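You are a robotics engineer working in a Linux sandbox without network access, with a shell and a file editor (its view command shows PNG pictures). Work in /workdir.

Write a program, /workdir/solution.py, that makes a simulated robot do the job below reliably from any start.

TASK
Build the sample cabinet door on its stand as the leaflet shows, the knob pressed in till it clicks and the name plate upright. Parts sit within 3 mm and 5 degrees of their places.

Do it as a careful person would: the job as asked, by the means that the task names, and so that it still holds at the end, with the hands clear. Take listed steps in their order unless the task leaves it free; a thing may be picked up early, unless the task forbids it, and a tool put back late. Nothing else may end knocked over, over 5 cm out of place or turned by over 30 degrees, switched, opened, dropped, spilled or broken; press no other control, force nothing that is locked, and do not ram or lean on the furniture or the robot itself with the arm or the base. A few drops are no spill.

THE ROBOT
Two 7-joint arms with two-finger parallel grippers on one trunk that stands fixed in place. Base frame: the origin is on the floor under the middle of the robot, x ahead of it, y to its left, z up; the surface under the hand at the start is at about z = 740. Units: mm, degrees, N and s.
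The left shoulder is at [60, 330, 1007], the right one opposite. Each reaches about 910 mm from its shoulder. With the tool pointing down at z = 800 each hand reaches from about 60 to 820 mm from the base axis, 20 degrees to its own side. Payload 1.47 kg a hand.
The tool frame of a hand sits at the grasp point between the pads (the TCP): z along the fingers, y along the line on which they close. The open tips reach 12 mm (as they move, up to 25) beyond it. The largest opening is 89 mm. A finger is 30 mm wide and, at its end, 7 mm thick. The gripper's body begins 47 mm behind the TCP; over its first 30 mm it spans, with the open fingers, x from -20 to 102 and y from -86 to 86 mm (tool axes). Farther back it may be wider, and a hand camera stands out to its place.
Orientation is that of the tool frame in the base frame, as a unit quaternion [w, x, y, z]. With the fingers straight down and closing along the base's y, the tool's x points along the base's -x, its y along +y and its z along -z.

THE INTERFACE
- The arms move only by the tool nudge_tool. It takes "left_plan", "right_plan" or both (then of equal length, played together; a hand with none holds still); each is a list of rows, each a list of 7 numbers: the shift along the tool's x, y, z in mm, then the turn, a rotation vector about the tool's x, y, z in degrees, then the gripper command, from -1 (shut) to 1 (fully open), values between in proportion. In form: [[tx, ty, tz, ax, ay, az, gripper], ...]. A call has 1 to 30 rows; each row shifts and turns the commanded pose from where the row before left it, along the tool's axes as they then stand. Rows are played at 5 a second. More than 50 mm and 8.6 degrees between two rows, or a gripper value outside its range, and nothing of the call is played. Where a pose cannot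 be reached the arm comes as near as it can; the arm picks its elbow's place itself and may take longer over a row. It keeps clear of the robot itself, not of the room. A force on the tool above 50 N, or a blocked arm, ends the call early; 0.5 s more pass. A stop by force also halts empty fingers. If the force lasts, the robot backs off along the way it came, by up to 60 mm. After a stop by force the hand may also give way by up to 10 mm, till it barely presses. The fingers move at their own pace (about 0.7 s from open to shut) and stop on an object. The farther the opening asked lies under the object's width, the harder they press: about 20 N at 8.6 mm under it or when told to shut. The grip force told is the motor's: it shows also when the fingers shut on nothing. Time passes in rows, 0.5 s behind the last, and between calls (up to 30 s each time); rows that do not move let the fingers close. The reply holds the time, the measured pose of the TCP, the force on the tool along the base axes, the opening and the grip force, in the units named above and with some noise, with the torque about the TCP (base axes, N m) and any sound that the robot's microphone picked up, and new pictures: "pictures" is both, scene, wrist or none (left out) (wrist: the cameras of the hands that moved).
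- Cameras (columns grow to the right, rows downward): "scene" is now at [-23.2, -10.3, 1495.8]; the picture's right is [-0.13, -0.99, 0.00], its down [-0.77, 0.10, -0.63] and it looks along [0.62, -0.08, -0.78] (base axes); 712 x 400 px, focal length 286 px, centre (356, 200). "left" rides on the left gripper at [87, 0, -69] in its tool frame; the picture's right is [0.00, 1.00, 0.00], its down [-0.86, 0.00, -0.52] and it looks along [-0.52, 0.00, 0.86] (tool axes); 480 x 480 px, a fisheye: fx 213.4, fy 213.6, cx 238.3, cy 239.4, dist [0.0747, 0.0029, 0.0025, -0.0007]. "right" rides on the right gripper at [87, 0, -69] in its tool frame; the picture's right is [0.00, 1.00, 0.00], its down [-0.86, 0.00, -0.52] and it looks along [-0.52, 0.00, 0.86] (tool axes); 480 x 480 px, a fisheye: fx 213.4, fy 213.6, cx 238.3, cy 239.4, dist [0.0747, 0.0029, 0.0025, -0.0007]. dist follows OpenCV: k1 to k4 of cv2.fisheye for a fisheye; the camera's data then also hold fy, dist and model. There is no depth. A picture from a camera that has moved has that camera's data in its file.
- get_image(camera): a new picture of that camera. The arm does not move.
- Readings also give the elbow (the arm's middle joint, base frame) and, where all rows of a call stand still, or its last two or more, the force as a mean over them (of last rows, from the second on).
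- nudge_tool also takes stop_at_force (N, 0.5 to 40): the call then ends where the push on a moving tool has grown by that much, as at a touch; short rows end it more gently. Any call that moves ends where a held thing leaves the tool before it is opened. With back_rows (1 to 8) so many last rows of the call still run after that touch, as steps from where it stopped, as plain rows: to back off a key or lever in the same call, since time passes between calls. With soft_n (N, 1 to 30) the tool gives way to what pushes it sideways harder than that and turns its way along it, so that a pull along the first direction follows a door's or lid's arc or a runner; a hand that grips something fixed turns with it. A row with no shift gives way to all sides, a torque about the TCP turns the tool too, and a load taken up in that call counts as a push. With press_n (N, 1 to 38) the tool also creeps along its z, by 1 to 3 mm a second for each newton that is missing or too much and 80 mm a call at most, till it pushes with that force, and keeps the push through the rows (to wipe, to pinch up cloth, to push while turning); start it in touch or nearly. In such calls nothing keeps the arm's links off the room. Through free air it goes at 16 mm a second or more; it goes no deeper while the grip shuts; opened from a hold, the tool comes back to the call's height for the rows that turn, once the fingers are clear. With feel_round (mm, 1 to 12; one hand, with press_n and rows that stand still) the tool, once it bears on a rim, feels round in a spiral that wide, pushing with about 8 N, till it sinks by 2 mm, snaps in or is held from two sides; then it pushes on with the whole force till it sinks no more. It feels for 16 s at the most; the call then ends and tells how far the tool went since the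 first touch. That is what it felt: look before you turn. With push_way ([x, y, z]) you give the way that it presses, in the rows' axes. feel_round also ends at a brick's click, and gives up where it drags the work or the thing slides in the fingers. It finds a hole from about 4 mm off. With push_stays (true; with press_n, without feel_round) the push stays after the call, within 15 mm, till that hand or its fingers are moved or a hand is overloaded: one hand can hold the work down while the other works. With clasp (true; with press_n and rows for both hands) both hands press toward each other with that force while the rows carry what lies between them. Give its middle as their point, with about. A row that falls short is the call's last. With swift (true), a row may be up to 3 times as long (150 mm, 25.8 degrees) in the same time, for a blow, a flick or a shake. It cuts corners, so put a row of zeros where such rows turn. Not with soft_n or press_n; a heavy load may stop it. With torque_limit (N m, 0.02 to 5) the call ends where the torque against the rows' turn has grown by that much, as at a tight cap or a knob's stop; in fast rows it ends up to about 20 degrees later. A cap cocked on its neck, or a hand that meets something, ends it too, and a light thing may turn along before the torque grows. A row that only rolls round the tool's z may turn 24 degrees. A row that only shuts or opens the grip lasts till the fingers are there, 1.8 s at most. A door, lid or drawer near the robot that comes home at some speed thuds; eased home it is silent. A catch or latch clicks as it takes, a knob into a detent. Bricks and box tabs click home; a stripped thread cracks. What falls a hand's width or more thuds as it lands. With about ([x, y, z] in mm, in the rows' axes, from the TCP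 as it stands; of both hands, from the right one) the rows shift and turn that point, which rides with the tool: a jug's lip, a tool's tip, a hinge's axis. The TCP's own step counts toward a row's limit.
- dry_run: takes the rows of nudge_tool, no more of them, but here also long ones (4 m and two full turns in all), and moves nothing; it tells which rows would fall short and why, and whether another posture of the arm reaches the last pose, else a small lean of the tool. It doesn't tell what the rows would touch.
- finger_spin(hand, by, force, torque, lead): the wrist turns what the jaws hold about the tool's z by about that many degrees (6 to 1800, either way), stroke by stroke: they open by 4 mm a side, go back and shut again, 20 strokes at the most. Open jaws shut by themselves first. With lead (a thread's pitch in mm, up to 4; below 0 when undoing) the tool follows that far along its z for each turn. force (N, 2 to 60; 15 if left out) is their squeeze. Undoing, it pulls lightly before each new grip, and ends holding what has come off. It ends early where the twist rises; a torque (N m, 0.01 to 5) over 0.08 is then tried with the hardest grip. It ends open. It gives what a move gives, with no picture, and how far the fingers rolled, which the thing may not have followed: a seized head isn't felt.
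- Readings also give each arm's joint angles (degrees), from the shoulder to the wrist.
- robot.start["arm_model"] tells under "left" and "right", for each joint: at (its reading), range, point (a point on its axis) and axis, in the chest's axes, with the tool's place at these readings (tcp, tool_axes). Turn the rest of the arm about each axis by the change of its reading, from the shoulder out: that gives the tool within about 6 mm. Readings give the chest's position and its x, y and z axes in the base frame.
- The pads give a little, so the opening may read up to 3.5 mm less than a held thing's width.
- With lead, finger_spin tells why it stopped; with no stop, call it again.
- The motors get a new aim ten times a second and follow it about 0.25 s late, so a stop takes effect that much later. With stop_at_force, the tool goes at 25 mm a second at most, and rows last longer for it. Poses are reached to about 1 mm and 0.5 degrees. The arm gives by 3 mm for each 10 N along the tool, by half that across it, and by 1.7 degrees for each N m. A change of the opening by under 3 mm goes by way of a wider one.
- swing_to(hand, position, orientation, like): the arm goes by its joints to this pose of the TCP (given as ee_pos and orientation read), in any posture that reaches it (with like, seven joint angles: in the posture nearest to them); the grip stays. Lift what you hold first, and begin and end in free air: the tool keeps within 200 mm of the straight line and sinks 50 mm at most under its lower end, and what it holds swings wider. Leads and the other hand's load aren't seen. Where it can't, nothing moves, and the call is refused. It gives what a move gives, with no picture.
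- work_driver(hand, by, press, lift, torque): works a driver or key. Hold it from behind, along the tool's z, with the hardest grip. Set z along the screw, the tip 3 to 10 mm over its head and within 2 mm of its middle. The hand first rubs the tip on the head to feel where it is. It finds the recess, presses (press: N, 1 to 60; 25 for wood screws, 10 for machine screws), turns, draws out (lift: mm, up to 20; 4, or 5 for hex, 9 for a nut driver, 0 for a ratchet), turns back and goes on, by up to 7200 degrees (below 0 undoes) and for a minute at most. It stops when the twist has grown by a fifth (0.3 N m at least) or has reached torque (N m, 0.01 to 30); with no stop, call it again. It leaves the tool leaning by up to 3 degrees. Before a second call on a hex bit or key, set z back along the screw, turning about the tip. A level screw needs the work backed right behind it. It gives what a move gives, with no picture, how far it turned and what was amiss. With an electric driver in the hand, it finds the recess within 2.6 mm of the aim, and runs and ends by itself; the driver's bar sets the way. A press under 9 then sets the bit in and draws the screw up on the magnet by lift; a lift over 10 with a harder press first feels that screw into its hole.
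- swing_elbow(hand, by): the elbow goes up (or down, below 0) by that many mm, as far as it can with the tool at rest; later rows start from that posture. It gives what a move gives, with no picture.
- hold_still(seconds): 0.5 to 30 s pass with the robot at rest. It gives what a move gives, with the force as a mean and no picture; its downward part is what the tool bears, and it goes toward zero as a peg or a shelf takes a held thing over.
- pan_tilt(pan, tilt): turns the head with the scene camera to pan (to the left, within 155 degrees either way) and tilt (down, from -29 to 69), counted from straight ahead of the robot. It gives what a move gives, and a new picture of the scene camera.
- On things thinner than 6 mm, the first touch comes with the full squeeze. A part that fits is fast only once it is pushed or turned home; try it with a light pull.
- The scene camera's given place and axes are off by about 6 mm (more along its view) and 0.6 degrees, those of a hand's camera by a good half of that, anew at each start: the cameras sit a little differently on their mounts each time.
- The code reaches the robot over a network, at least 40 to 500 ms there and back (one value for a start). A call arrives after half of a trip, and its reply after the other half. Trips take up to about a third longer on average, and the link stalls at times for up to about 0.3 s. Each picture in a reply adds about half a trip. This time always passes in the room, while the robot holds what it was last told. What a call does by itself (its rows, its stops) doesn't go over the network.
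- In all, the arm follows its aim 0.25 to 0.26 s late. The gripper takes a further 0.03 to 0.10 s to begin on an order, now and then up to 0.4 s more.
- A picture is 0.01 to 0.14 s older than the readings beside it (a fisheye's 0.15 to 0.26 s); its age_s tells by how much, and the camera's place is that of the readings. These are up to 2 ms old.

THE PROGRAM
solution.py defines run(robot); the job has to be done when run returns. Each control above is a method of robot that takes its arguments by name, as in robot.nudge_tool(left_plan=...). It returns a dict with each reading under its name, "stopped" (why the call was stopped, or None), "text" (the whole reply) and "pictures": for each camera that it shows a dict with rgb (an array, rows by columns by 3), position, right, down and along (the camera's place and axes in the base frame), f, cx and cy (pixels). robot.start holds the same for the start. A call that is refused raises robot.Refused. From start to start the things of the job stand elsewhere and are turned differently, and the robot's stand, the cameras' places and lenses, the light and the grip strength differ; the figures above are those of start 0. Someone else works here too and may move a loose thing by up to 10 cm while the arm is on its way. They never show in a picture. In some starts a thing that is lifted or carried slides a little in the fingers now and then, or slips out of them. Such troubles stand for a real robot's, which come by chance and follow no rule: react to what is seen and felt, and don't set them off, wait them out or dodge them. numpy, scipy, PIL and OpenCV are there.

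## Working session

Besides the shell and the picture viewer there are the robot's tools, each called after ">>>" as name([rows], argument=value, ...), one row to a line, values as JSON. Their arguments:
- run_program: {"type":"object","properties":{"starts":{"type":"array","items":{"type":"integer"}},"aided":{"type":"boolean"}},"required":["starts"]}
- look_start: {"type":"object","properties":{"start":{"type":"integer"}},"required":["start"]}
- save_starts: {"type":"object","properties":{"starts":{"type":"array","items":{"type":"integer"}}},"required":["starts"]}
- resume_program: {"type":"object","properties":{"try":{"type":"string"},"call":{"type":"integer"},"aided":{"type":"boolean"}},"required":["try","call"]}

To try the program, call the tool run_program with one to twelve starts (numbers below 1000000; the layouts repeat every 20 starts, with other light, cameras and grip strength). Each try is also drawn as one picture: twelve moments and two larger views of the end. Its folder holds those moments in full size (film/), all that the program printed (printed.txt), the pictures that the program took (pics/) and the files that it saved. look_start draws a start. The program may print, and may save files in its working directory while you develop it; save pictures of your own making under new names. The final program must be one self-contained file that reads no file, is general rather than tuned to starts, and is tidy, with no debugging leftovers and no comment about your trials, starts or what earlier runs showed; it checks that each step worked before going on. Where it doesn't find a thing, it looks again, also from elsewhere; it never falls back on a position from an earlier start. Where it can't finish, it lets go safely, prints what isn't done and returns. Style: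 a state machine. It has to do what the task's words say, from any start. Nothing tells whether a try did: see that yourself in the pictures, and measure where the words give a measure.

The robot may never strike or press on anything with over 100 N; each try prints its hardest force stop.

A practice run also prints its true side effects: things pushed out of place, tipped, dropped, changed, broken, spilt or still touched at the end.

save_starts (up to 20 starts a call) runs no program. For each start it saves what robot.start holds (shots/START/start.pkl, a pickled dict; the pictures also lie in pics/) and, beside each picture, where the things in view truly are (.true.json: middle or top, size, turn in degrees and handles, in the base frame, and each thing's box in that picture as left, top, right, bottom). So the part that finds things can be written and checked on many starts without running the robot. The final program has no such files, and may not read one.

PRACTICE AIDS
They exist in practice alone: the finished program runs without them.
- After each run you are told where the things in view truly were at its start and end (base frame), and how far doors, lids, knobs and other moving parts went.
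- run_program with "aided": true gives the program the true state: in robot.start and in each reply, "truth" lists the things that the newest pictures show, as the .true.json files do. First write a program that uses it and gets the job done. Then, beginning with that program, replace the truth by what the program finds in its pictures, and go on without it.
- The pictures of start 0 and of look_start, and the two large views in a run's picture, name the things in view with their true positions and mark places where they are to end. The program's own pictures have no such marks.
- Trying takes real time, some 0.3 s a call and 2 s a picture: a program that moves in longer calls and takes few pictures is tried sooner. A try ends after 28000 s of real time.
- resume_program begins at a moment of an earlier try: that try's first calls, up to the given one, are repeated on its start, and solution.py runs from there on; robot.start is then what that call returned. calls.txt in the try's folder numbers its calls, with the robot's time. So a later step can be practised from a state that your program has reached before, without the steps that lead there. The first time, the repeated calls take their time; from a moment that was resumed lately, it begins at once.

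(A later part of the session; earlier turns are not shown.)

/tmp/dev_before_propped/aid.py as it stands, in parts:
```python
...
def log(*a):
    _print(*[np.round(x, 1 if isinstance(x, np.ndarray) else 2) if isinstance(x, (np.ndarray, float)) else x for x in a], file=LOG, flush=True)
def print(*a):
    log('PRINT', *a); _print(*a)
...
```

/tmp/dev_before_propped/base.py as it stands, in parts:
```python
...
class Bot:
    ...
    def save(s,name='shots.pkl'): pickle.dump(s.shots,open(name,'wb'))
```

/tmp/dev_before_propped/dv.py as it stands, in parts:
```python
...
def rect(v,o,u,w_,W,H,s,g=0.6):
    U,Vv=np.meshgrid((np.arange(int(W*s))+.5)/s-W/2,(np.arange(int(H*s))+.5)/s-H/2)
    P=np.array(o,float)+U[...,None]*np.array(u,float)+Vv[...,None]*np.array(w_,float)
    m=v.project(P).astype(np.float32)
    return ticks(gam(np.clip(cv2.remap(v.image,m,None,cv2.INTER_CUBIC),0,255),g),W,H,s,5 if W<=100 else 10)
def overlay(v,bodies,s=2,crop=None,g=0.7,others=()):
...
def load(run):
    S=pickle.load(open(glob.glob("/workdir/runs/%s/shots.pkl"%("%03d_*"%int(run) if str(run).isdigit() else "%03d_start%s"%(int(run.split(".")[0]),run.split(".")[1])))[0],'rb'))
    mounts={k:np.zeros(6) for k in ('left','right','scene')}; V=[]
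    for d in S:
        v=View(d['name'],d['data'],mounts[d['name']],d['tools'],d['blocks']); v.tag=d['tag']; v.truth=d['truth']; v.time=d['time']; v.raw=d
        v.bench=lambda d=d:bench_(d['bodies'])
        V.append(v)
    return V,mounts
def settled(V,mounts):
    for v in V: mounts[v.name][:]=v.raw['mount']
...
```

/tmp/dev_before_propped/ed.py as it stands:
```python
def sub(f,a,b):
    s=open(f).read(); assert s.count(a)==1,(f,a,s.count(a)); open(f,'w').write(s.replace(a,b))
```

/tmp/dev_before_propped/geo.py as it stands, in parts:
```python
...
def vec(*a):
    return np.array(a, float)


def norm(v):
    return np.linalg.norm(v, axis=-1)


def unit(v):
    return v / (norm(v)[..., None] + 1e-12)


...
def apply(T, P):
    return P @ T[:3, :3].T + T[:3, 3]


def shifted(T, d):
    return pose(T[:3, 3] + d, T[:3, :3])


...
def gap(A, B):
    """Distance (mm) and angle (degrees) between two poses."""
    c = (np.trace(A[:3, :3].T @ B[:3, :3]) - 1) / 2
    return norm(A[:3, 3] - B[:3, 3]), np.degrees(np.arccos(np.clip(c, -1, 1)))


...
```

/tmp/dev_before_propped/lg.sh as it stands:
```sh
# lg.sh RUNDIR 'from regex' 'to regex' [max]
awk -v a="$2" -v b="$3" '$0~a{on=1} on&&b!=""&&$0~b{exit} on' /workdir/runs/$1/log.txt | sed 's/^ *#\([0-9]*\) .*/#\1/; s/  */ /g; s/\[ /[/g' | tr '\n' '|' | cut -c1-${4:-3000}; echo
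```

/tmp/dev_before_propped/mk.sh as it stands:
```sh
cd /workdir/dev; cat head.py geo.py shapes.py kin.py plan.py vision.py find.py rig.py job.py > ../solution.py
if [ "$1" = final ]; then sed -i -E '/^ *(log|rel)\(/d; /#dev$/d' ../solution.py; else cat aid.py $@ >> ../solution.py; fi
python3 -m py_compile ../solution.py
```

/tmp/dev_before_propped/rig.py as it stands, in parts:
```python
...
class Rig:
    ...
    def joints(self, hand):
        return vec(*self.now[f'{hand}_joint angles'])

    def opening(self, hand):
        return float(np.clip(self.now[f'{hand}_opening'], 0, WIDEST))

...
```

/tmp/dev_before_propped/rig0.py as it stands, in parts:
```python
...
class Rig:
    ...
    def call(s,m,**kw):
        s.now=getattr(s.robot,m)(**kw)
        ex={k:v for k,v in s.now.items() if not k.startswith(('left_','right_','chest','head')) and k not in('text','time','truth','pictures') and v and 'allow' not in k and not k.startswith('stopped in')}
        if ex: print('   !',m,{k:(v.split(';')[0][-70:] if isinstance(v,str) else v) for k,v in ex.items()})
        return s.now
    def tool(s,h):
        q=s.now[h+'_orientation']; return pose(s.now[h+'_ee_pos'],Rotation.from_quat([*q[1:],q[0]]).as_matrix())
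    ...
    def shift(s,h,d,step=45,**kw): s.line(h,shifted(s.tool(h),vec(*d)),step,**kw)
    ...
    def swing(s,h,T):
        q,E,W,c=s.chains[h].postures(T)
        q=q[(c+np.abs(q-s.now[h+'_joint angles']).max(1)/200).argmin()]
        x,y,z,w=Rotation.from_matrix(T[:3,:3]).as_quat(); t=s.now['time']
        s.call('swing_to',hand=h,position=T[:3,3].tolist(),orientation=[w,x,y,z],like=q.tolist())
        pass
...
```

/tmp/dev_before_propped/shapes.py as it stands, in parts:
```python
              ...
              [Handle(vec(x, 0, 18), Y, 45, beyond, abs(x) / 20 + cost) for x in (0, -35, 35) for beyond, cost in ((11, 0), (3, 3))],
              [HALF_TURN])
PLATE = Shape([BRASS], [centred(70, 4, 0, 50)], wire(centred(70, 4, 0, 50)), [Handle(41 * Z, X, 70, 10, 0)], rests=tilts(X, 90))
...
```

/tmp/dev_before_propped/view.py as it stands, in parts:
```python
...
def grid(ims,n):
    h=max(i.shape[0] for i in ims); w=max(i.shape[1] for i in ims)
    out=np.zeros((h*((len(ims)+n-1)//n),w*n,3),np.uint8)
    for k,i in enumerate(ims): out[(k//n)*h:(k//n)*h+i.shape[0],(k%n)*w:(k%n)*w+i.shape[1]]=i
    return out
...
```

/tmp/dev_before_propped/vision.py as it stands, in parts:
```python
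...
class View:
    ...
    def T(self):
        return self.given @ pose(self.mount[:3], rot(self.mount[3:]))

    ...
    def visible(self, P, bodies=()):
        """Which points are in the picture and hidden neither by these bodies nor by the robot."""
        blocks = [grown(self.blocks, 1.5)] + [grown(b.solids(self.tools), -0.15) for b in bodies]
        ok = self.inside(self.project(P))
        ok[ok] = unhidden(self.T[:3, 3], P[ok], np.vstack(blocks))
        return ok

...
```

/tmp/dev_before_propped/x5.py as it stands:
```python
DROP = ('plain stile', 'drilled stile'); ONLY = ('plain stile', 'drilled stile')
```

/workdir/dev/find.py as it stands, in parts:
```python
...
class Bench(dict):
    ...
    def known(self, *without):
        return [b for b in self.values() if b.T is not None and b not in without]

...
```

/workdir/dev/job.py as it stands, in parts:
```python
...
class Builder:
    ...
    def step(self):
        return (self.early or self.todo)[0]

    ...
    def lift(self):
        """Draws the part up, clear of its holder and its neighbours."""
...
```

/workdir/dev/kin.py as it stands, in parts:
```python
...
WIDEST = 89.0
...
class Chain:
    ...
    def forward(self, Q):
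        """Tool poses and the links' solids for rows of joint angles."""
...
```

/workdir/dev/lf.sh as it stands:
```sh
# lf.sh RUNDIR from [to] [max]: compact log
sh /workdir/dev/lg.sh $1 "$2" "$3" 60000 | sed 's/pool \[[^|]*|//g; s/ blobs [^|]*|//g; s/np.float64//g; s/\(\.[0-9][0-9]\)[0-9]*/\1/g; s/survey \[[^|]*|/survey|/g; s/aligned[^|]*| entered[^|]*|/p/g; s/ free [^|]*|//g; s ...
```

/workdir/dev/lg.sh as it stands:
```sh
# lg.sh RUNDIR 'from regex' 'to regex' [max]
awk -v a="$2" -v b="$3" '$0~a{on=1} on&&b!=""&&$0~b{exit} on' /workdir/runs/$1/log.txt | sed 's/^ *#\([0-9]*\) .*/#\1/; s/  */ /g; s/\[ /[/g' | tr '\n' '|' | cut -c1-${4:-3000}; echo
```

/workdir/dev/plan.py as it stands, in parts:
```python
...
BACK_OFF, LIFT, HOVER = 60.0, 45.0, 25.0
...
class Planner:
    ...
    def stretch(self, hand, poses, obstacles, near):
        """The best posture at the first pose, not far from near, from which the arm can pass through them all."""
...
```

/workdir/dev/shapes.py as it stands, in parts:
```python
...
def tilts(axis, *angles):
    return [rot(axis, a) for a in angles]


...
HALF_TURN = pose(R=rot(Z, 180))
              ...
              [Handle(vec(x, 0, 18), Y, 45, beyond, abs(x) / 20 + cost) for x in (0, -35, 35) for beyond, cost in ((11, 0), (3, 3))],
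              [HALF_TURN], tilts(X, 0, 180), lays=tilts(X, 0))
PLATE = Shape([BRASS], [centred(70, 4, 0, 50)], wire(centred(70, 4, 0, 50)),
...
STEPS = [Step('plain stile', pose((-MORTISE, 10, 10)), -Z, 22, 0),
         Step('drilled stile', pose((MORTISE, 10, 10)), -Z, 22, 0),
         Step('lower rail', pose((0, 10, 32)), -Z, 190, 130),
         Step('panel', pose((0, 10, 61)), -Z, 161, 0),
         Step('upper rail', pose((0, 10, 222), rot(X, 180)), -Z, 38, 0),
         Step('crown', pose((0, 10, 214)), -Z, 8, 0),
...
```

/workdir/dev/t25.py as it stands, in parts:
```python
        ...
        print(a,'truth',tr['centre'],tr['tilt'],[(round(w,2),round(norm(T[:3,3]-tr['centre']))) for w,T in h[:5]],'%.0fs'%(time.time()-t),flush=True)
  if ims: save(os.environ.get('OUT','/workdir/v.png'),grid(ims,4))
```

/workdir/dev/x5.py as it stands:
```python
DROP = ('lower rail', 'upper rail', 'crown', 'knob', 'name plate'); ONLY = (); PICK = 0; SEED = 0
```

>>> run_program(starts=[2,3,11], aided=true)

```text
start 2: the program ran to its end; ended at 393 s after 206 calls; force stops 0; side effects: none; picture: runs/035_start2/film.png
truly, at the start (base frame, mm): sample stand middle [498.0, -82.0, 756.0], turned -91.0 degrees; plain stile middle [578.0, 124.0, 854.0], turned -96.0 degrees; drilled stile middle [532.0, 195.0, 854.0], turned -96.0 degrees; door rail middle [362.0, -290.0, 759.0], turned -84.0 degrees; door rail middle [351.0, -45.0, 759.0], turned -75.0 degrees; door panel middle [524.0, -297.0, 814.0], turned -84.0 degrees; crown moulding middle [276.0, -142.0, 751.0], turned -92.0 degrees; name plate middle [450.0, -305.0, 773.0], turned -84.0 degrees; square knob middle [397.0, 183.0, 758.0], turned 136.0 degrees; stile holder middle [523.0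, 163.0, 755.0], turned -96.0 degrees; slate strip middle [476.0, 287.0, 746.0], turned -87.0 degrees; amber strip middle [526.0, 287.0, 746.0], turned -94.0 degrees; pearl strip middle [576.0, 287.0, 746.0], turned -88.0 degrees; square stone tile middle [641.0, 287.0, 746.0], turned -96.0 degrees; black strip middle [491.0, 427.0, 746.0], turned -88.0 degrees; copper strip middle [551.0, 427.0, 746.0], turned -89.0 degrees
truly, at the end (base frame, mm): sample stand middle [498.0, -82.0, 756.0], turned -91.0 degrees; plain stile middle [510.0, -6.0, 856.0], turned -91.0 degrees; drilled stile middle [506.0, -158.0, 856.0], turned -91.0 degrees; door rail middle [508.0, -82.0, 791.0], turned -92.0 degrees; door rail middle [351.0, -45.0, 759.0], turned -75.0 degrees; door panel middle [524.0, -297.0, 814.0], turned -84.0 degrees; crown moulding middle [276.0, -142.0, 751.0], turned -92.0 degrees; name plate middle [450.0, -305.0, 773.0], turned -84.0 degrees; square knob middle [397.0, 183.0, 758.0], turned 136.0 degrees; wick cup middle [516.0, -436.0, 769.0], turned -90.0 degrees; black strip middle [491.0, 427.0, 746.0], turned -88.0 degrees; wick cup middle [516.0, -518.0, 769.0], turned -90.0 degrees
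let go at 113
The door is built.

start 3: the program ran to its end; ended at 374 s after 199 calls; force stops 0; side effects: none; picture: runs/035_start3/film.png
truly, at the start (base frame, mm): sample stand middle [479.0, -129.0, 756.0], turned -99.0 degrees; plain stile middle [603.0, 66.0, 854.0], turned -91.0 degrees; drilled stile middle [552.0, 133.0, 854.0], turned -91.0 degrees; door rail middle [289.0, 45.0, 759.0], turned 103.0 degrees; door rail middle [365.0, -83.0, 759.0], turned -88.0 degrees; door panel middle [488.0, -356.0, 814.0], turned -96.0 degrees; crown moulding middle [274.0, -172.0, 751.0], turned 106.0 degrees; name plate middle [413.0, -349.0, 773.0], turned -96.0 degrees; square knob middle [392.0, 49.0, 758.0], turned -84.0 degrees; stile holder middle [546.0, 100.0, 755.0], turned -91.0 degrees; panel holder middle [453.0, -353.0, 754.0], turned -96.0 degrees; slate strip middle [476.0, 237.0, 746.0], turned -87.0 degrees; amber strip middle [526.0, 237.0, 746.0], turned -94.0 degrees; pearl strip middle [576.0, 237.0, 746.0], turned -88.0 degrees; square stone tile middle [641.0, 237.0, 746.0], turned -96.0 degrees; black strip middle [491.0, 377.0, 746.0], turned -88.0 degrees
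truly, at the end (base frame, mm): sample stand middle [479.0, -129.0, 756.0], turned -99.0 degrees; plain stile middle [501.0, -55.0, 856.0], turned -99.0 degrees; drilled stile middle [477.0, -206.0, 856.0], turned -99.0 degrees; door rail middle [489.0, -130.0, 791.0], turned 81.0 degrees; door rail middle [365.0, -83.0, 759.0], turned -88.0 degrees; door panel middle [488.0, -356.0, 814.0], turned -96.0 degrees; crown moulding middle [274.0, -172.0, 751.0], turned 106.0 degrees; name plate middle [413.0, -349.0, 773.0], turned -96.0 degrees; square knob middle [392.0, 49.0, 758.0], turned -84.0 degrees; panel holder middle [453.0, -353.0, 754.0], turned -96.0 degrees; wick cup middle [516.0, -486.0, 769.0], turned -90.0 degrees; black strip middle [491.0, 377.0, 746.0], turned -88.0 degrees
let go at 120
The door is built.

start 11: the program ran to its end; ended at 382 s after 209 calls; force stops 0; side effects: none; picture: runs/035_start11/film.png
truly, at the start (base frame, mm): sample stand middle [538.0, -181.0, 756.0], turned -91.0 degrees; plain stile middle [653.0, -2.0, 854.0], turned -89.0 degrees; drilled stile middle [599.0, 63.0, 854.0], turned -89.0 degrees; door rail middle [419.0, -10.0, 759.0], turned 3.0 degrees; door rail middle [418.0, -116.0, 759.0], turned -89.0 degrees; door panel middle [566.0, -411.0, 814.0], turned -90.0 degrees; crown moulding middle [328.0, -193.0, 751.0], turned -87.0 degrees; name plate middle [491.0, -410.0, 773.0], turned -90.0 degrees; square knob middle [467.0, 134.0, 750.0], turned 37.0 degrees; amber strip middle [471.0, 202.0, 746.0], turned -83.0 degrees; slate strip middle [526.0, 187.0, 746.0], turned -87.0 degrees; panel holder middle [531.0, -410.0, 754.0], turned -90.0 degrees; stile holder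 middle [595.0, 30.0, 755.0], turned -89.0 degrees; pearl strip middle [626.0, 187.0, 746.0], turned -88.0 degrees; black strip middle [541.0, 327.0, 746.0], turned -88.0 degrees
truly, at the end (base frame, mm): sample stand middle [538.0, -181.0, 756.0], turned -91.0 degrees; plain stile middle [548.0, -105.0, 856.0], turned -91.0 degrees; drilled stile middle [546.0, -257.0, 856.0], turned -91.0 degrees; door rail middle [548.0, -181.0, 791.0], turned -91.0 degrees; door rail middle [418.0, -116.0, 759.0], turned -89.0 degrees; door panel middle [566.0, -411.0, 814.0], turned -90.0 degrees; crown moulding middle [328.0, -193.0, 751.0], turned -87.0 degrees; name plate middle [491.0, -410.0, 773.0], turned -90.0 degrees; square knob middle [467.0, 134.0, 750.0], turned 37.0 degrees
let go at 128
The door is built.
```

```bash
cd /workdir/dev; for s in 2 3 11; do sh lf.sh 035_start$s '== lower' '' | sed 's/.*door/door/'; done
```

```text
door is built.|

door is built.|

door is built.|
```

```bash
cd /workdir/dev; python3 - <<'E'
from dv import *
for run,tn,ks in (('23.20','door rail',(32,35)),('24.34','door rail',(67,73)),('24.34','crown moulding',(91,96)),('30.54','square knob',(73,78)),('34.3','crown moulding',(96,99))):
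    V,m=load(run)
    for k in (ks[0],*range(ks[1],min(len(V),ks[1]+2))):
        print(run,k,[(t['centre'],t['tilt']) for t in V[k].truth if t['name']==tn])
E
grep -n "swing_to" ../runs/024_start34/calls.txt | awk -F'[ :]+' '{print}' | grep -E " (61[4-9]|82[5-9]|830)\.[0-9]" | cut -c1-200; grep -E " (80[7-9]|81[0-8])\.[0-9]" ../runs/030_start54/calls.txt | cut -c1-170
```

```text
23.20 32 [([469.0, -364.0, 759.0], 0), ([444.0, -54.0, 759.0], 180)]
23.20 35 [([468.0, -370.0, 759.0], 0), ([444.0, -54.0, 759.0], 180)]
23.20 36 [([468.0, -370.0, 759.0], 0), ([444.0, -54.0, 759.0], 180)]
24.34 67 [([576.0, -25.0, 791.0], 0), ([417.0, 16.0, 759.0], 180)]
24.34 73 [([576.0, -25.0, 791.0], 0), ([456.0, -6.0, 759.0], 180)]
24.34 74 [([576.0, -25.0, 791.0], 0), ([456.0, -6.0, 759.0], 180)]
24.34 91 [([283.0, -109.0, 751.0], 0)]
24.34 96 [([393.0, -68.0, 751.0], 0)]
24.34 97 [([393.0, -68.0, 751.0], 0)]
30.54 73 [([485.0, 180.0, 750.0], 73)]
30.54 78 [([400.0, -30.0, 750.0], 73)]
30.54 79 [([400.0, -30.0, 750.0], 73)]
34.3 96 [([274.0, -172.0, 751.0], 0)]
34.3 99 [([274.0, -172.0, 751.0], 0)]
34.3 100 [([274.0, -172.0, 751.0], 0)]
357:357 619.4 s swing_to
480:480 829.1 s swing_to
481:481 830.5 s swing_to
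376 807.8 s hold_still
377 808.0 s get_image
378 811.1 s swing_to
379 812.8 s swing_to
380 814.4 s swing_to
381 816.0 s swing_to
382 818.0 s swing_to
```

```bash
cd /workdir/dev; python3 - <<'E'
from ed import sub
sub('shapes.py','''              [HALF_TURN], tilts(X, 0, 180), lays=tilts(X, 0))''','''              [HALF_TURN])''')
E
cat > e11.py <<'E'

def experiment(b):
    """practice only: lets each listed part fall once, in its lift or early on its carry"""
    rig = b.rig; swing, lift = rig.swing, b.lift
    seed = int(abs(rig.now['right_ee_pos'][0] * 10 + rig.now['pictures']['scene']['rgb'].sum())); rnd = np.random.default_rng(seed + SEED)
    drop = {name: rnd.uniform(LOW, 200) for name in DROP}
    if ONLY: b.todo = [s for s in STEPS if s.part in ONLY]; b.early = [s for s in b.early if s.part in ONLY]
    def fall(hand):
        log('DROP', b.step.part, rig.tool(hand)[:3, 3], drop.pop(b.step.part))
        for g in (min(1, 2 * (rig.opening(hand) + 12) / WIDEST - 1), -1.0): rig.robot.nudge_tool(**{hand + '_plan': [[0, 0, 0, 0, 0, 0, g]] * 2})
        rig.call('hold_still', seconds=1)
    def lifted():
        if drop.get(b.step.part, 1) < 0:
            b.retreat = shifted(rig.aims[b.hand], LIFT * Z); rig.shift(b.hand, rnd.uniform(15, 45) * Z, 5); fall(b.hand)
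        return lift()
    def swung(hand, T, q):
        name = b.todo and b.step.part
        if hand in rig.loads and name in drop:
            d = gap(T, rig.tool(hand))[0]
            if d > drop[name] or gap(T, b.delivery.stretch.T)[0] < 1:
                q = rig.joints(hand) + min(0.8, drop[name] / d) * (q - rig.joints(hand)); swing(hand, rig.chains[hand].forward(q)[0][0], q); fall(hand)
            drop[name] -= d
        swing(hand, T, q)
    rig.swing, b.lift = swung, lifted
    b.run()
E
echo "DROP = ONLY = ('name plate',); SEED = 0; LOW = -60" > x5.py; sh mk.sh e11.py x5.py
```

```text
(no output)
```

>>> run_program(starts=[2,3,5,11], aided=true)

```text
start 2: the program ran to its end; ended at 518 s after 237 calls; force stops 0; side effects: none; picture: runs/036_start2/film.png
truly, at the start (base frame, mm): sample stand middle [498.0, -82.0, 756.0], turned -91.0 degrees; plain stile middle [578.0, 124.0, 854.0], turned -96.0 degrees; drilled stile middle [532.0, 195.0, 854.0], turned -96.0 degrees; door rail middle [362.0, -290.0, 759.0], turned -84.0 degrees; door rail middle [351.0, -45.0, 759.0], turned -75.0 degrees; door panel middle [524.0, -297.0, 814.0], turned -84.0 degrees; crown moulding middle [276.0, -142.0, 751.0], turned -92.0 degrees; name plate middle [450.0, -305.0, 773.0], turned -84.0 degrees; square knob middle [397.0, 183.0, 758.0], turned 136.0 degrees; stile holder middle [523.0, 163.0, 755.0], turned -96.0 degrees; slate strip middle [476.0, 287.0, 746.0], turned -87.0 degrees; amber strip middle [526.0, 287.0, 746.0], turned -94.0 degrees; pearl strip middle [576.0, 287.0, 746.0], turned -88.0 degrees; square stone tile middle [641.0, 287.0, 746.0], turned -96.0 degrees; black strip middle [491.0, 427.0, 746.0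], turned -88.0 degrees; copper strip middle [551.0, 427.0, 746.0], turned -89.0 degrees
truly, at the end (base frame, mm): sample stand middle [498.0, -82.0, 756.0], turned -91.0 degrees; plain stile middle [578.0, 124.0, 854.0], turned -96.0 degrees; drilled stile middle [532.0, 195.0, 854.0], turned -96.0 degrees; door rail middle [362.0, -290.0, 759.0], turned -84.0 degrees; door rail middle [351.0, -45.0, 759.0], turned -75.0 degrees; door panel middle [528.0, -296.0, 814.0], turned -84.0 degrees; crown moulding middle [276.0, -142.0, 751.0], turned -92.0 degrees; name plate middle [487.0, -241.0, 770.0], turned -85.0 degrees; square knob middle [397.0, 183.0, 758.0], turned 136.0 degrees; wick cup middle [516.0, -436.0, 769.0], turned -90.0 degrees; black strip middle [491.0, 427.0, 746.0], turned -88.0 degrees; wick cup middle [516.0, -518.0, 769.0], turned -90.0 degrees
name plate: the right hand lost its load
name plate: no grasp serves
name plate: no grasp serves
name plate: no grasp serves
name plate: no grasp serves
name plate: no grasp serves
name plate: no grasp serves
name plate: no grasp serves
name plate: no grasp serves
Not done: name plate

start 3: the program ran to its end; ended at 498 s after 238 calls; force stops 0; side effects: none; picture: runs/036_start3/film.png
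truly, at the start (base frame, mm): sample stand middle [479.0, -129.0, 756.0], turned -99.0 degrees; plain stile middle [603.0, 66.0, 854.0], turned -91.0 degrees; drilled stile middle [552.0, 133.0, 854.0], turned -91.0 degrees; door rail middle [289.0, 45.0, 759.0], turned 103.0 degrees; door rail middle [365.0, -83.0, 759.0], turned -88.0 degrees; door panel middle [488.0, -356.0, 814.0], turned -96.0 degrees; crown moulding middle [274.0, -172.0, 751.0], turned 106.0 degrees; name plate middle [413.0, -349.0, 773.0], turned -96.0 degrees; square knob middle [392.0, 49.0, 758.0], turned -84.0 degrees; stile holder middle [546.0, 100.0, 755.0], turned -91.0 degrees; panel holder middle [453.0, -353.0, 754.0], turned -96.0 degrees; slate strip middle [476.0, 237.0, 746.0], turned -87.0 degrees; amber strip middle [526.0, 237.0, 746.0], turned -94.0 degrees; pearl strip middle [576.0, 237.0, 746.0], turned -88.0 degrees; square stone tile middle [641.0, 237.0, 746.0], turned -96.0 degrees; black strip middle [491.0, 377.0, 746.0], turned -88.0 degrees
truly, at the end (base frame, mm): sample stand middle [479.0, -129.0, 756.0], turned -99.0 degrees; plain stile middle [603.0, 66.0, 854.0], turned -91.0 degrees; drilled stile middle [552.0, 133.0, 854.0], turned -91.0 degrees; door rail middle [289.0, 45.0, 759.0], turned 103.0 degrees; door rail middle [365.0, -83.0, 759.0], turned -88.0 degrees; door panel middle [488.0, -356.0, 814.0], turned -96.0 degrees; crown moulding middle [274.0, -172.0, 751.0], turned 106.0 degrees; name plate middle [470.0, -172.0, 774.0], turned -101.0 degrees; square knob middle [392.0, 49.0, 758.0], turned -84.0 degrees; panel holder middle [453.0, -353.0, 754.0], turned -96.0 degrees; wick cup middle [516.0, -486.0, 769.0], turned -90.0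 degrees; black strip middle [491.0, 377.0, 746.0], turned -88.0 degrees
name plate: the right hand lost its load
name plate: no grasp serves
name plate: no grasp serves
name plate: no grasp serves
name plate: no grasp serves
name plate: no grasp serves
name plate: no grasp serves
name plate: no grasp serves
name plate: no grasp serves
Not done: name plate

start 5: the program ran to its end; ended at 510 s after 242 calls; force stops 0; side effects: none; picture: runs/036_start5/film.png
truly, at the start (base frame, mm): sample stand middle [525.0, -122.0, 756.0], turned 100.0 degrees; plain stile middle [558.0, 87.0, 854.0], turned -90.0 degrees; drilled stile middle [505.0, 153.0, 854.0], turned -90.0 degrees; door rail middle [333.0, -301.0, 759.0], turned 77.0 degrees; door rail middle [367.0, -105.0, 759.0], turned -93.0 degrees; door panel middle [594.0, -350.0, 814.0], turned -78.0 degrees; crown moulding middle [261.0, -116.0, 751.0], turned -92.0 degrees; name plate middle [520.0, -366.0, 773.0], turned -78.0 degrees; square knob middle [361.0, -2.0, 758.0], turned -137.0 degrees; stile holder middle [500.0, 120.0, 755.0], turned -90.0 degrees; slate strip middle [476.0, 237.0, 746.0], turned -87.0 degrees; amber strip middle [526.0, 237.0, 746.0], turned -94.0 degrees; panel holder middle [559.0, -357.0, 754.0], turned -78.0 degrees; pearl strip middle [576.0, 237.0, 746.0], turned -88.0 degrees; wick cup middle [516.0, -486.0, 769.0], turned -90.0 degrees; black strip middle [491.0, 377.0, 746.0], turned -88.0 degrees
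truly, at the end (base frame, mm): sample stand middle [525.0, -122.0, 756.0], turned 100.0 degrees; plain stile middle [558.0, 87.0, 854.0], turned -90.0 degrees; drilled stile middle [505.0, 153.0, 854.0], turned -90.0 degrees; door rail middle [333.0, -301.0, 759.0], turned 77.0 degrees; door rail middle [367.0, -105.0, 759.0], turned -93.0 degrees; door panel middle [594.0, -350.0, 814.0], turned -78.0 degrees; crown moulding middle [261.0, -116.0, 751.0], turned -92.0 degrees; name plate middle [532.0, -394.0, 770.0], turned 82.0 degrees; square knob middle [361.0, -2.0, 758.0], turned -137.0 degrees; wick cup middle [516.0, -486.0, 769.0], turned -90.0 degrees; black strip middle [491.0, 377.0, 746.0], turned -88.0 degrees
name plate: the right hand lost its load
name plate: no grasp serves
name plate: no grasp serves
name plate: no grasp serves
name plate: no grasp serves
name plate: no grasp serves
name plate: no grasp serves
name plate: no grasp serves
name plate: no grasp serves
Not done: name plate

start 11: the program ran to its end; ended at 505 s after 236 calls; force stops 0; side effects: none; picture: runs/036_start11/film.png
truly, at the start (base frame, mm): sample stand middle [538.0, -181.0, 756.0], turned -91.0 degrees; plain stile middle [653.0, -2.0, 854.0], turned -89.0 degrees; drilled stile middle [599.0, 63.0, 854.0], turned -89.0 degrees; door rail middle [419.0, -10.0, 759.0], turned 3.0 degrees; door rail middle [418.0, -116.0, 759.0], turned -89.0 degrees; door panel middle [566.0, -411.0, 814.0], turned -90.0 degrees; crown moulding middle [328.0, -193.0, 751.0], turned -87.0 degrees; name plate middle [491.0, -410.0, 773.0], turned -90.0 degrees; square knob middle [467.0, 134.0, 750.0], turned 37.0 degrees; amber strip middle [471.0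, 202.0, 746.0], turned -83.0 degrees; slate strip middle [526.0, 187.0, 746.0], turned -87.0 degrees; panel holder middle [531.0, -410.0, 754.0], turned -90.0 degrees; stile holder middle [595.0, 30.0, 755.0], turned -89.0 degrees; pearl strip middle [626.0, 187.0, 746.0], turned -88.0 degrees; black strip middle [541.0, 327.0, 746.0], turned -88.0 degrees
truly, at the end (base frame, mm): sample stand middle [538.0, -181.0, 756.0], turned -91.0 degrees; plain stile middle [653.0, -2.0, 854.0], turned -89.0 degrees; drilled stile middle [599.0, 63.0, 854.0], turned -89.0 degrees; door rail middle [419.0, -10.0, 759.0], turned 3.0 degrees; door rail middle [418.0, -116.0, 759.0], turned -89.0 degrees; door panel middle [566.0, -411.0, 814.0], turned -90.0 degrees; crown moulding middle [328.0, -193.0, 751.0], turned -87.0 degrees; name plate middle [520.0, -322.0, 773.0], turned -95.0 degrees; square knob middle [467.0, 134.0, 750.0], turned 37.0 degrees
name plate: the right hand lost its load
name plate: no grasp serves
name plate: no grasp serves
name plate: no grasp serves
name plate: no grasp serves
name plate: no grasp serves
name plate: no grasp serves
name plate: no grasp serves
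name plate: no grasp serves
Not done: name plate
```

```bash
cd /workdir/dev; for s in 2 3 5 11; do sh lf.sh 036_start$s 'DROP' '' 2500; done
```

```text
DROP name plate [475.7 -237.9 902.8] 97.2|PRINT name plate: the right hand lost its load|#17-#22|  leaning ((0.66), (36.33)) ((0.80), (113.83))|survey|#23-#24|PRINT name plate: no grasp serves|#25-#28|PRINT name plate: no grasp serves|#29-#32|PRINT name plate: no grasp serves|#33-#36|PRINT name plate: no grasp serves|#37-#40|PRINT name plate: no grasp serves|#41-#44|PRINT name plate: no grasp serves|#45-#48|PRINT name plate: no grasp serves|#49-#52|PRINT name plate: no grasp serves|PRINT Not done: name plate|

DROP name plate [447.2 -166.9 903.1] 84.58|PRINT name plate: the right hand lost its load|#17-#22|survey|#23-#24|PRINT name plate: no grasp serves|#25-#28|PRINT name plate: no grasp serves|#29-#32|PRINT name plate: no grasp serves|#33-#36|PRINT name plate: no grasp serves|#37-#40|PRINT name plate: no grasp serves|#41-#44|PRINT name plate: no grasp serves|#45-#48|PRINT name plate: no grasp serves|#49-#52|PRINT name plate: no grasp serves|PRINT Not done: name plate|

DROP name plate [565.5 -294.8 983.9] 23.84|PRINT name plate: the right hand lost its load|#17-#22|survey|#23-#24|PRINT name plate: no grasp serves|#25-#28|PRINT name plate: no grasp serves|#29-#32|PRINT name plate: no grasp serves|#33-#36|PRINT name plate: no grasp serves|#37-#40|PRINT name plate: no grasp serves|#41-#44|PRINT name plate: no grasp serves|#45-#48|PRINT name plate: no grasp serves|#49-#52|PRINT name plate: no grasp serves|PRINT Not done: name plate|

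DROP name plate [495.3 -307.3 855.9] 101.69|PRINT name plate: the right hand lost its load|#17-#22|  leaning ((0.14), (0.15)) ((0.79), (126.10))|survey|#23-#24|PRINT name plate: no grasp serves|#25-#28|PRINT name plate: no grasp serves|#29-#32|PRINT name plate: no grasp serves|#33-#36|PRINT name plate: no grasp serves|#37-#40|PRINT name plate: no grasp serves|#41-#44|PRINT name plate: no grasp serves|#45-#48|PRINT name plate: no grasp serves|#49-#52|PRINT name plate: no grasp serves|PRINT Not done: name plate|
```

```bash
cd /workdir/dev; python3 - <<'E'
from dv import *
ims=[]
for run in ('36.2','36.3','36.5','36.11'):
    V,m=load(run); settled(V,m)
    B=V[25].bench(); b=B['name plate']; print(run,b.middle,b.T[2,:3],[ (t['centre'],t['tilt']) for t in V[23].truth if t['name']=='name plate'])
    for k in (13,23,24):
        bb=V[k+1].bench()['name plate']
        im=overlay(V[k],[bb],2,320,0.8,B.known()); cv2.putText(im,'%s %d'%(run,k),(4,16),0,0.5,(255,255,0)); ims.append(im)
save('/workdir/v.png',grid(ims,6))
E
```

```text
36.2 [ 487.71 -240.22  770.3 ] [ 0.01 -1.    0.  ] [([487.0, -241.0, 770.0], 90)]
36.3 [ 720.5  -321.66  742.  ] [0. 1. 0.] [([470.0, -172.0, 774.0], 90)]
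36.5 [ 702.73 -285.36  742.  ] [0. 1. 0.] [([532.0, -394.0, 770.0], 90)]
36.11 [ 520.29 -321.52  773.47] [-0.08  1.    0.02] [([520.0, -322.0, 773.0], 90)]
```

View /workdir/v.png

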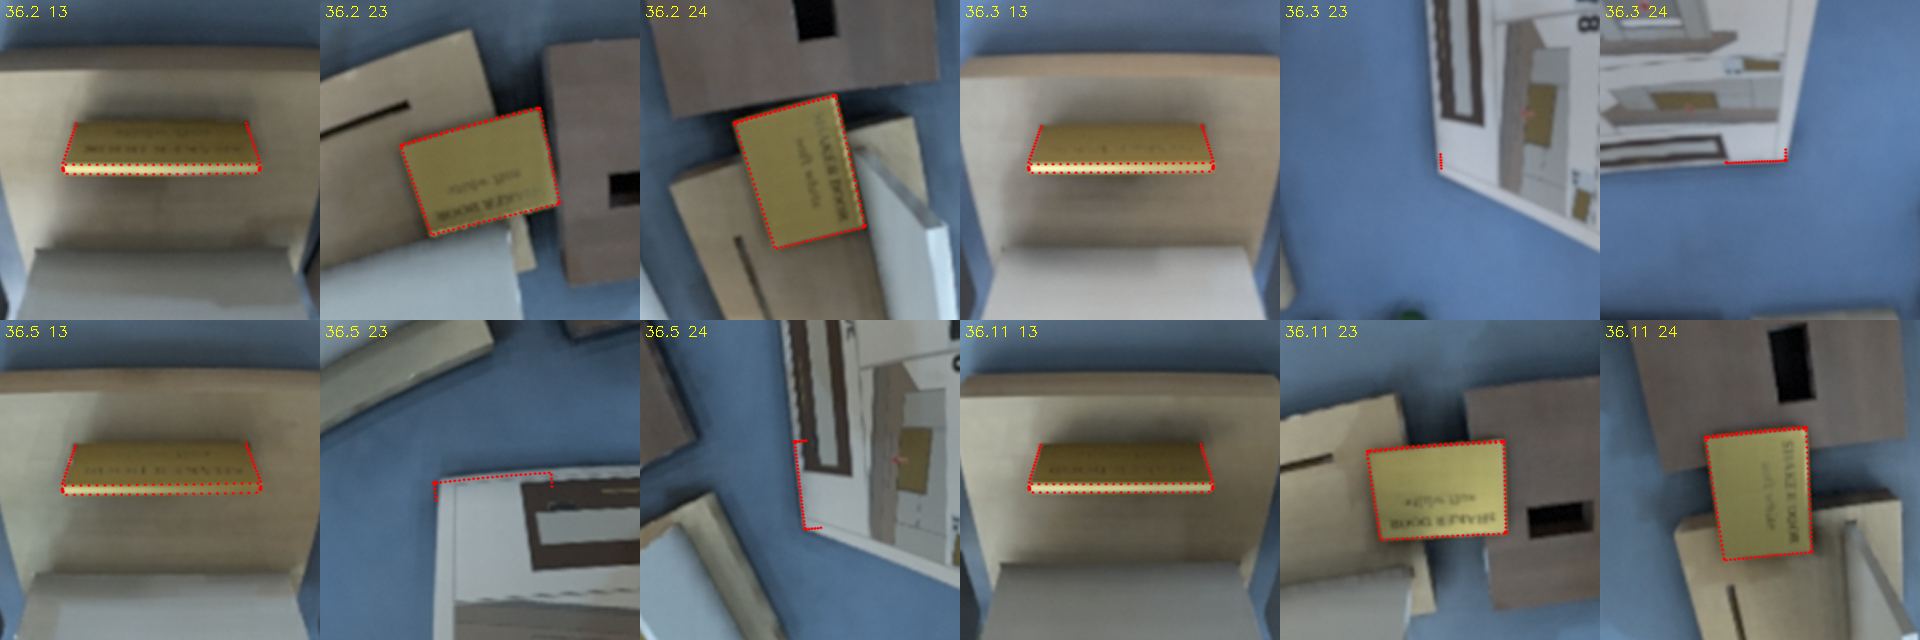

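```bash
cd /workdir/dev; python3 - <<'E'
from dv import *
ims=[]
for run,c in (('36.3',(470,-172,776)),('36.5',(532,-394,772)),('36.11',(520,-322,775))):
    V,m=load(run); settled(V,m); c=vec(*c)
    vs=sorted([v for v in V[17:] if v.visible(c[None])[0]],key=lambda v:norm(v.T[:3,3]-c))[:2]
    for v in vs: ims.append(rect(v,c,-Y,-X,100,100,3,0.9))
# plate in its holder from both sides
for run in ('30.40','30.45'):
    V,m=load(run); settled(V,m); T=V[14].bench()['name plate'].T
    for side in (-1,1):
        c=apply(T,vec(0,2*side,35)); n=T[:3,1]*side
        vs=sorted([v for v in V if v.bench()['name plate'].hand is None and v.bench()['name plate'].base is not v.bench()['stand'] and v.visible((c+n)[None],v.bench().known(v.bench()['name plate']))[0]],key=lambda v:-(unit(v.T[:3,3]-c)@n)/norm(v.T[:3,3]-c))[:1]
        for v in vs: ims.append(rect(v,c,-side*T[:3,0],-Z,100,100,3,0.9))
save('/workdir/v.png',grid(ims,6))
E
```

```text
(no output)
```

View /workdir/v.png

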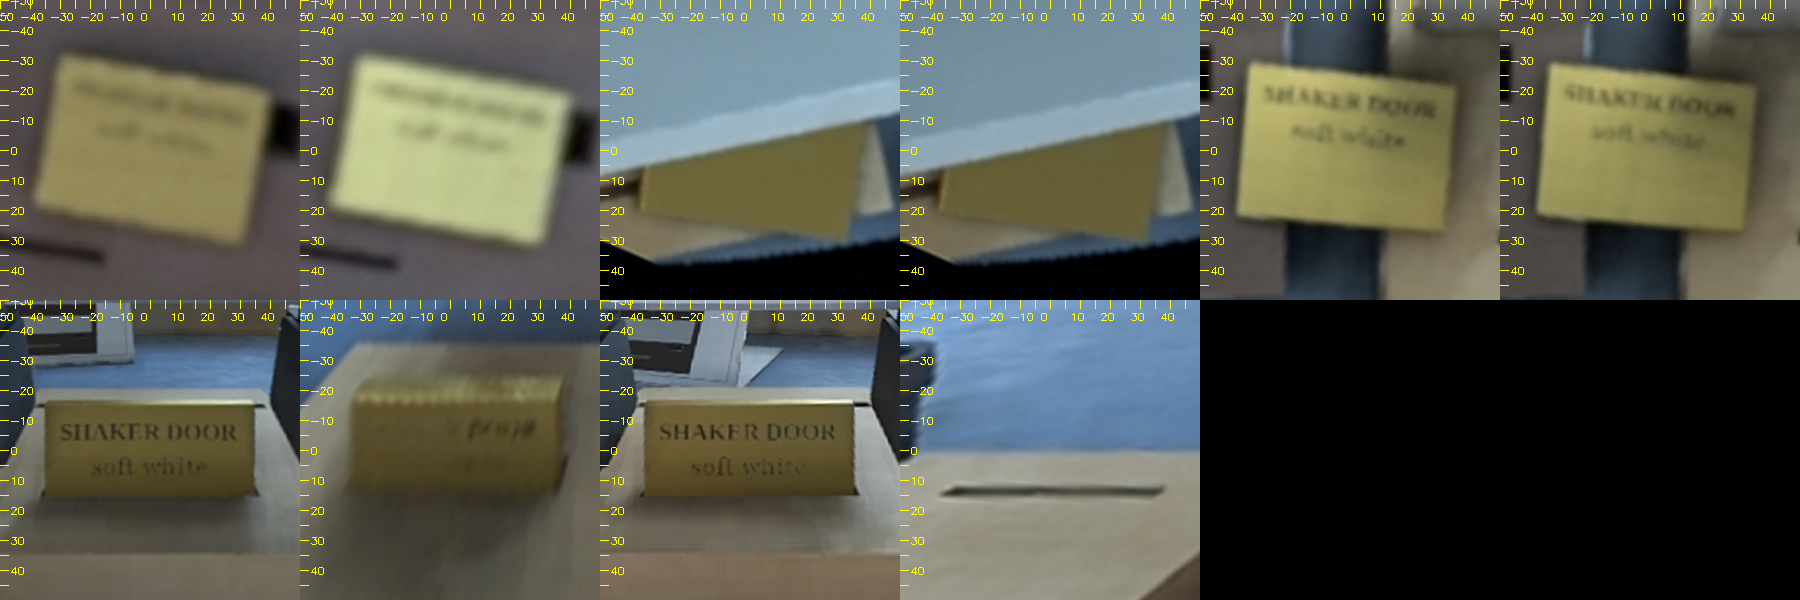

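```bash
cd /workdir/dev; ls; wc -l head.py geo.py shapes.py kin.py plan.py vision.py find.py rig.py job.py aid.py; cat mk.sh
```

```text
a.txt
aid.py
b.txt
base.py
cmp.py
dv.py
e1.py
e10.py
e11.py
e12.py
e2.py
e3.py
e4.py
e5.py
e6.py
e7.py
e8.py
e9.py
ed.py
find.py
geo.py
head.py
job.py
kin.py
kv.py
kw.py
kz.py
lay.py
lf.sh
lg.sh
mk.sh
old
plan.py
rig.py
rig0.py
sh.py
shapes.py
slip.py
st.sh
t1.py
t10.py
t11.py
t12.py
t13.py
t14.py
t15.py
t16.py
t17.py
t18.py
t19.py
t2.py
t20.py
t21.py
t22.py
t23.py
t24.py
t25.py
t26.py
t27.py
t28.py
t3.py
t4.py
t5.py
t6.py
t7.py
t8.py
t9.py
truth.py
view.py
vision.py
x1.py
x2.py
x3.py
x4.py
x4b.py
x5.py
   16 head.py
  154 geo.py
  178 shapes.py
  112 kin.py
  278 plan.py
  166 vision.py
  367 find.py
  119 rig.py
  537 job.py
   39 aid.py
 1966 total
cd /workdir/dev; cat head.py geo.py shapes.py kin.py plan.py vision.py find.py rig.py job.py > ../solution.py
if [ "$1" = final ]; then sed -i -E '/^ *(log|rel)\(/d; /#dev$/d' ../solution.py; else cat aid.py $@ >> ../solution.py; fi
python3 -m py_compile ../solution.py
```

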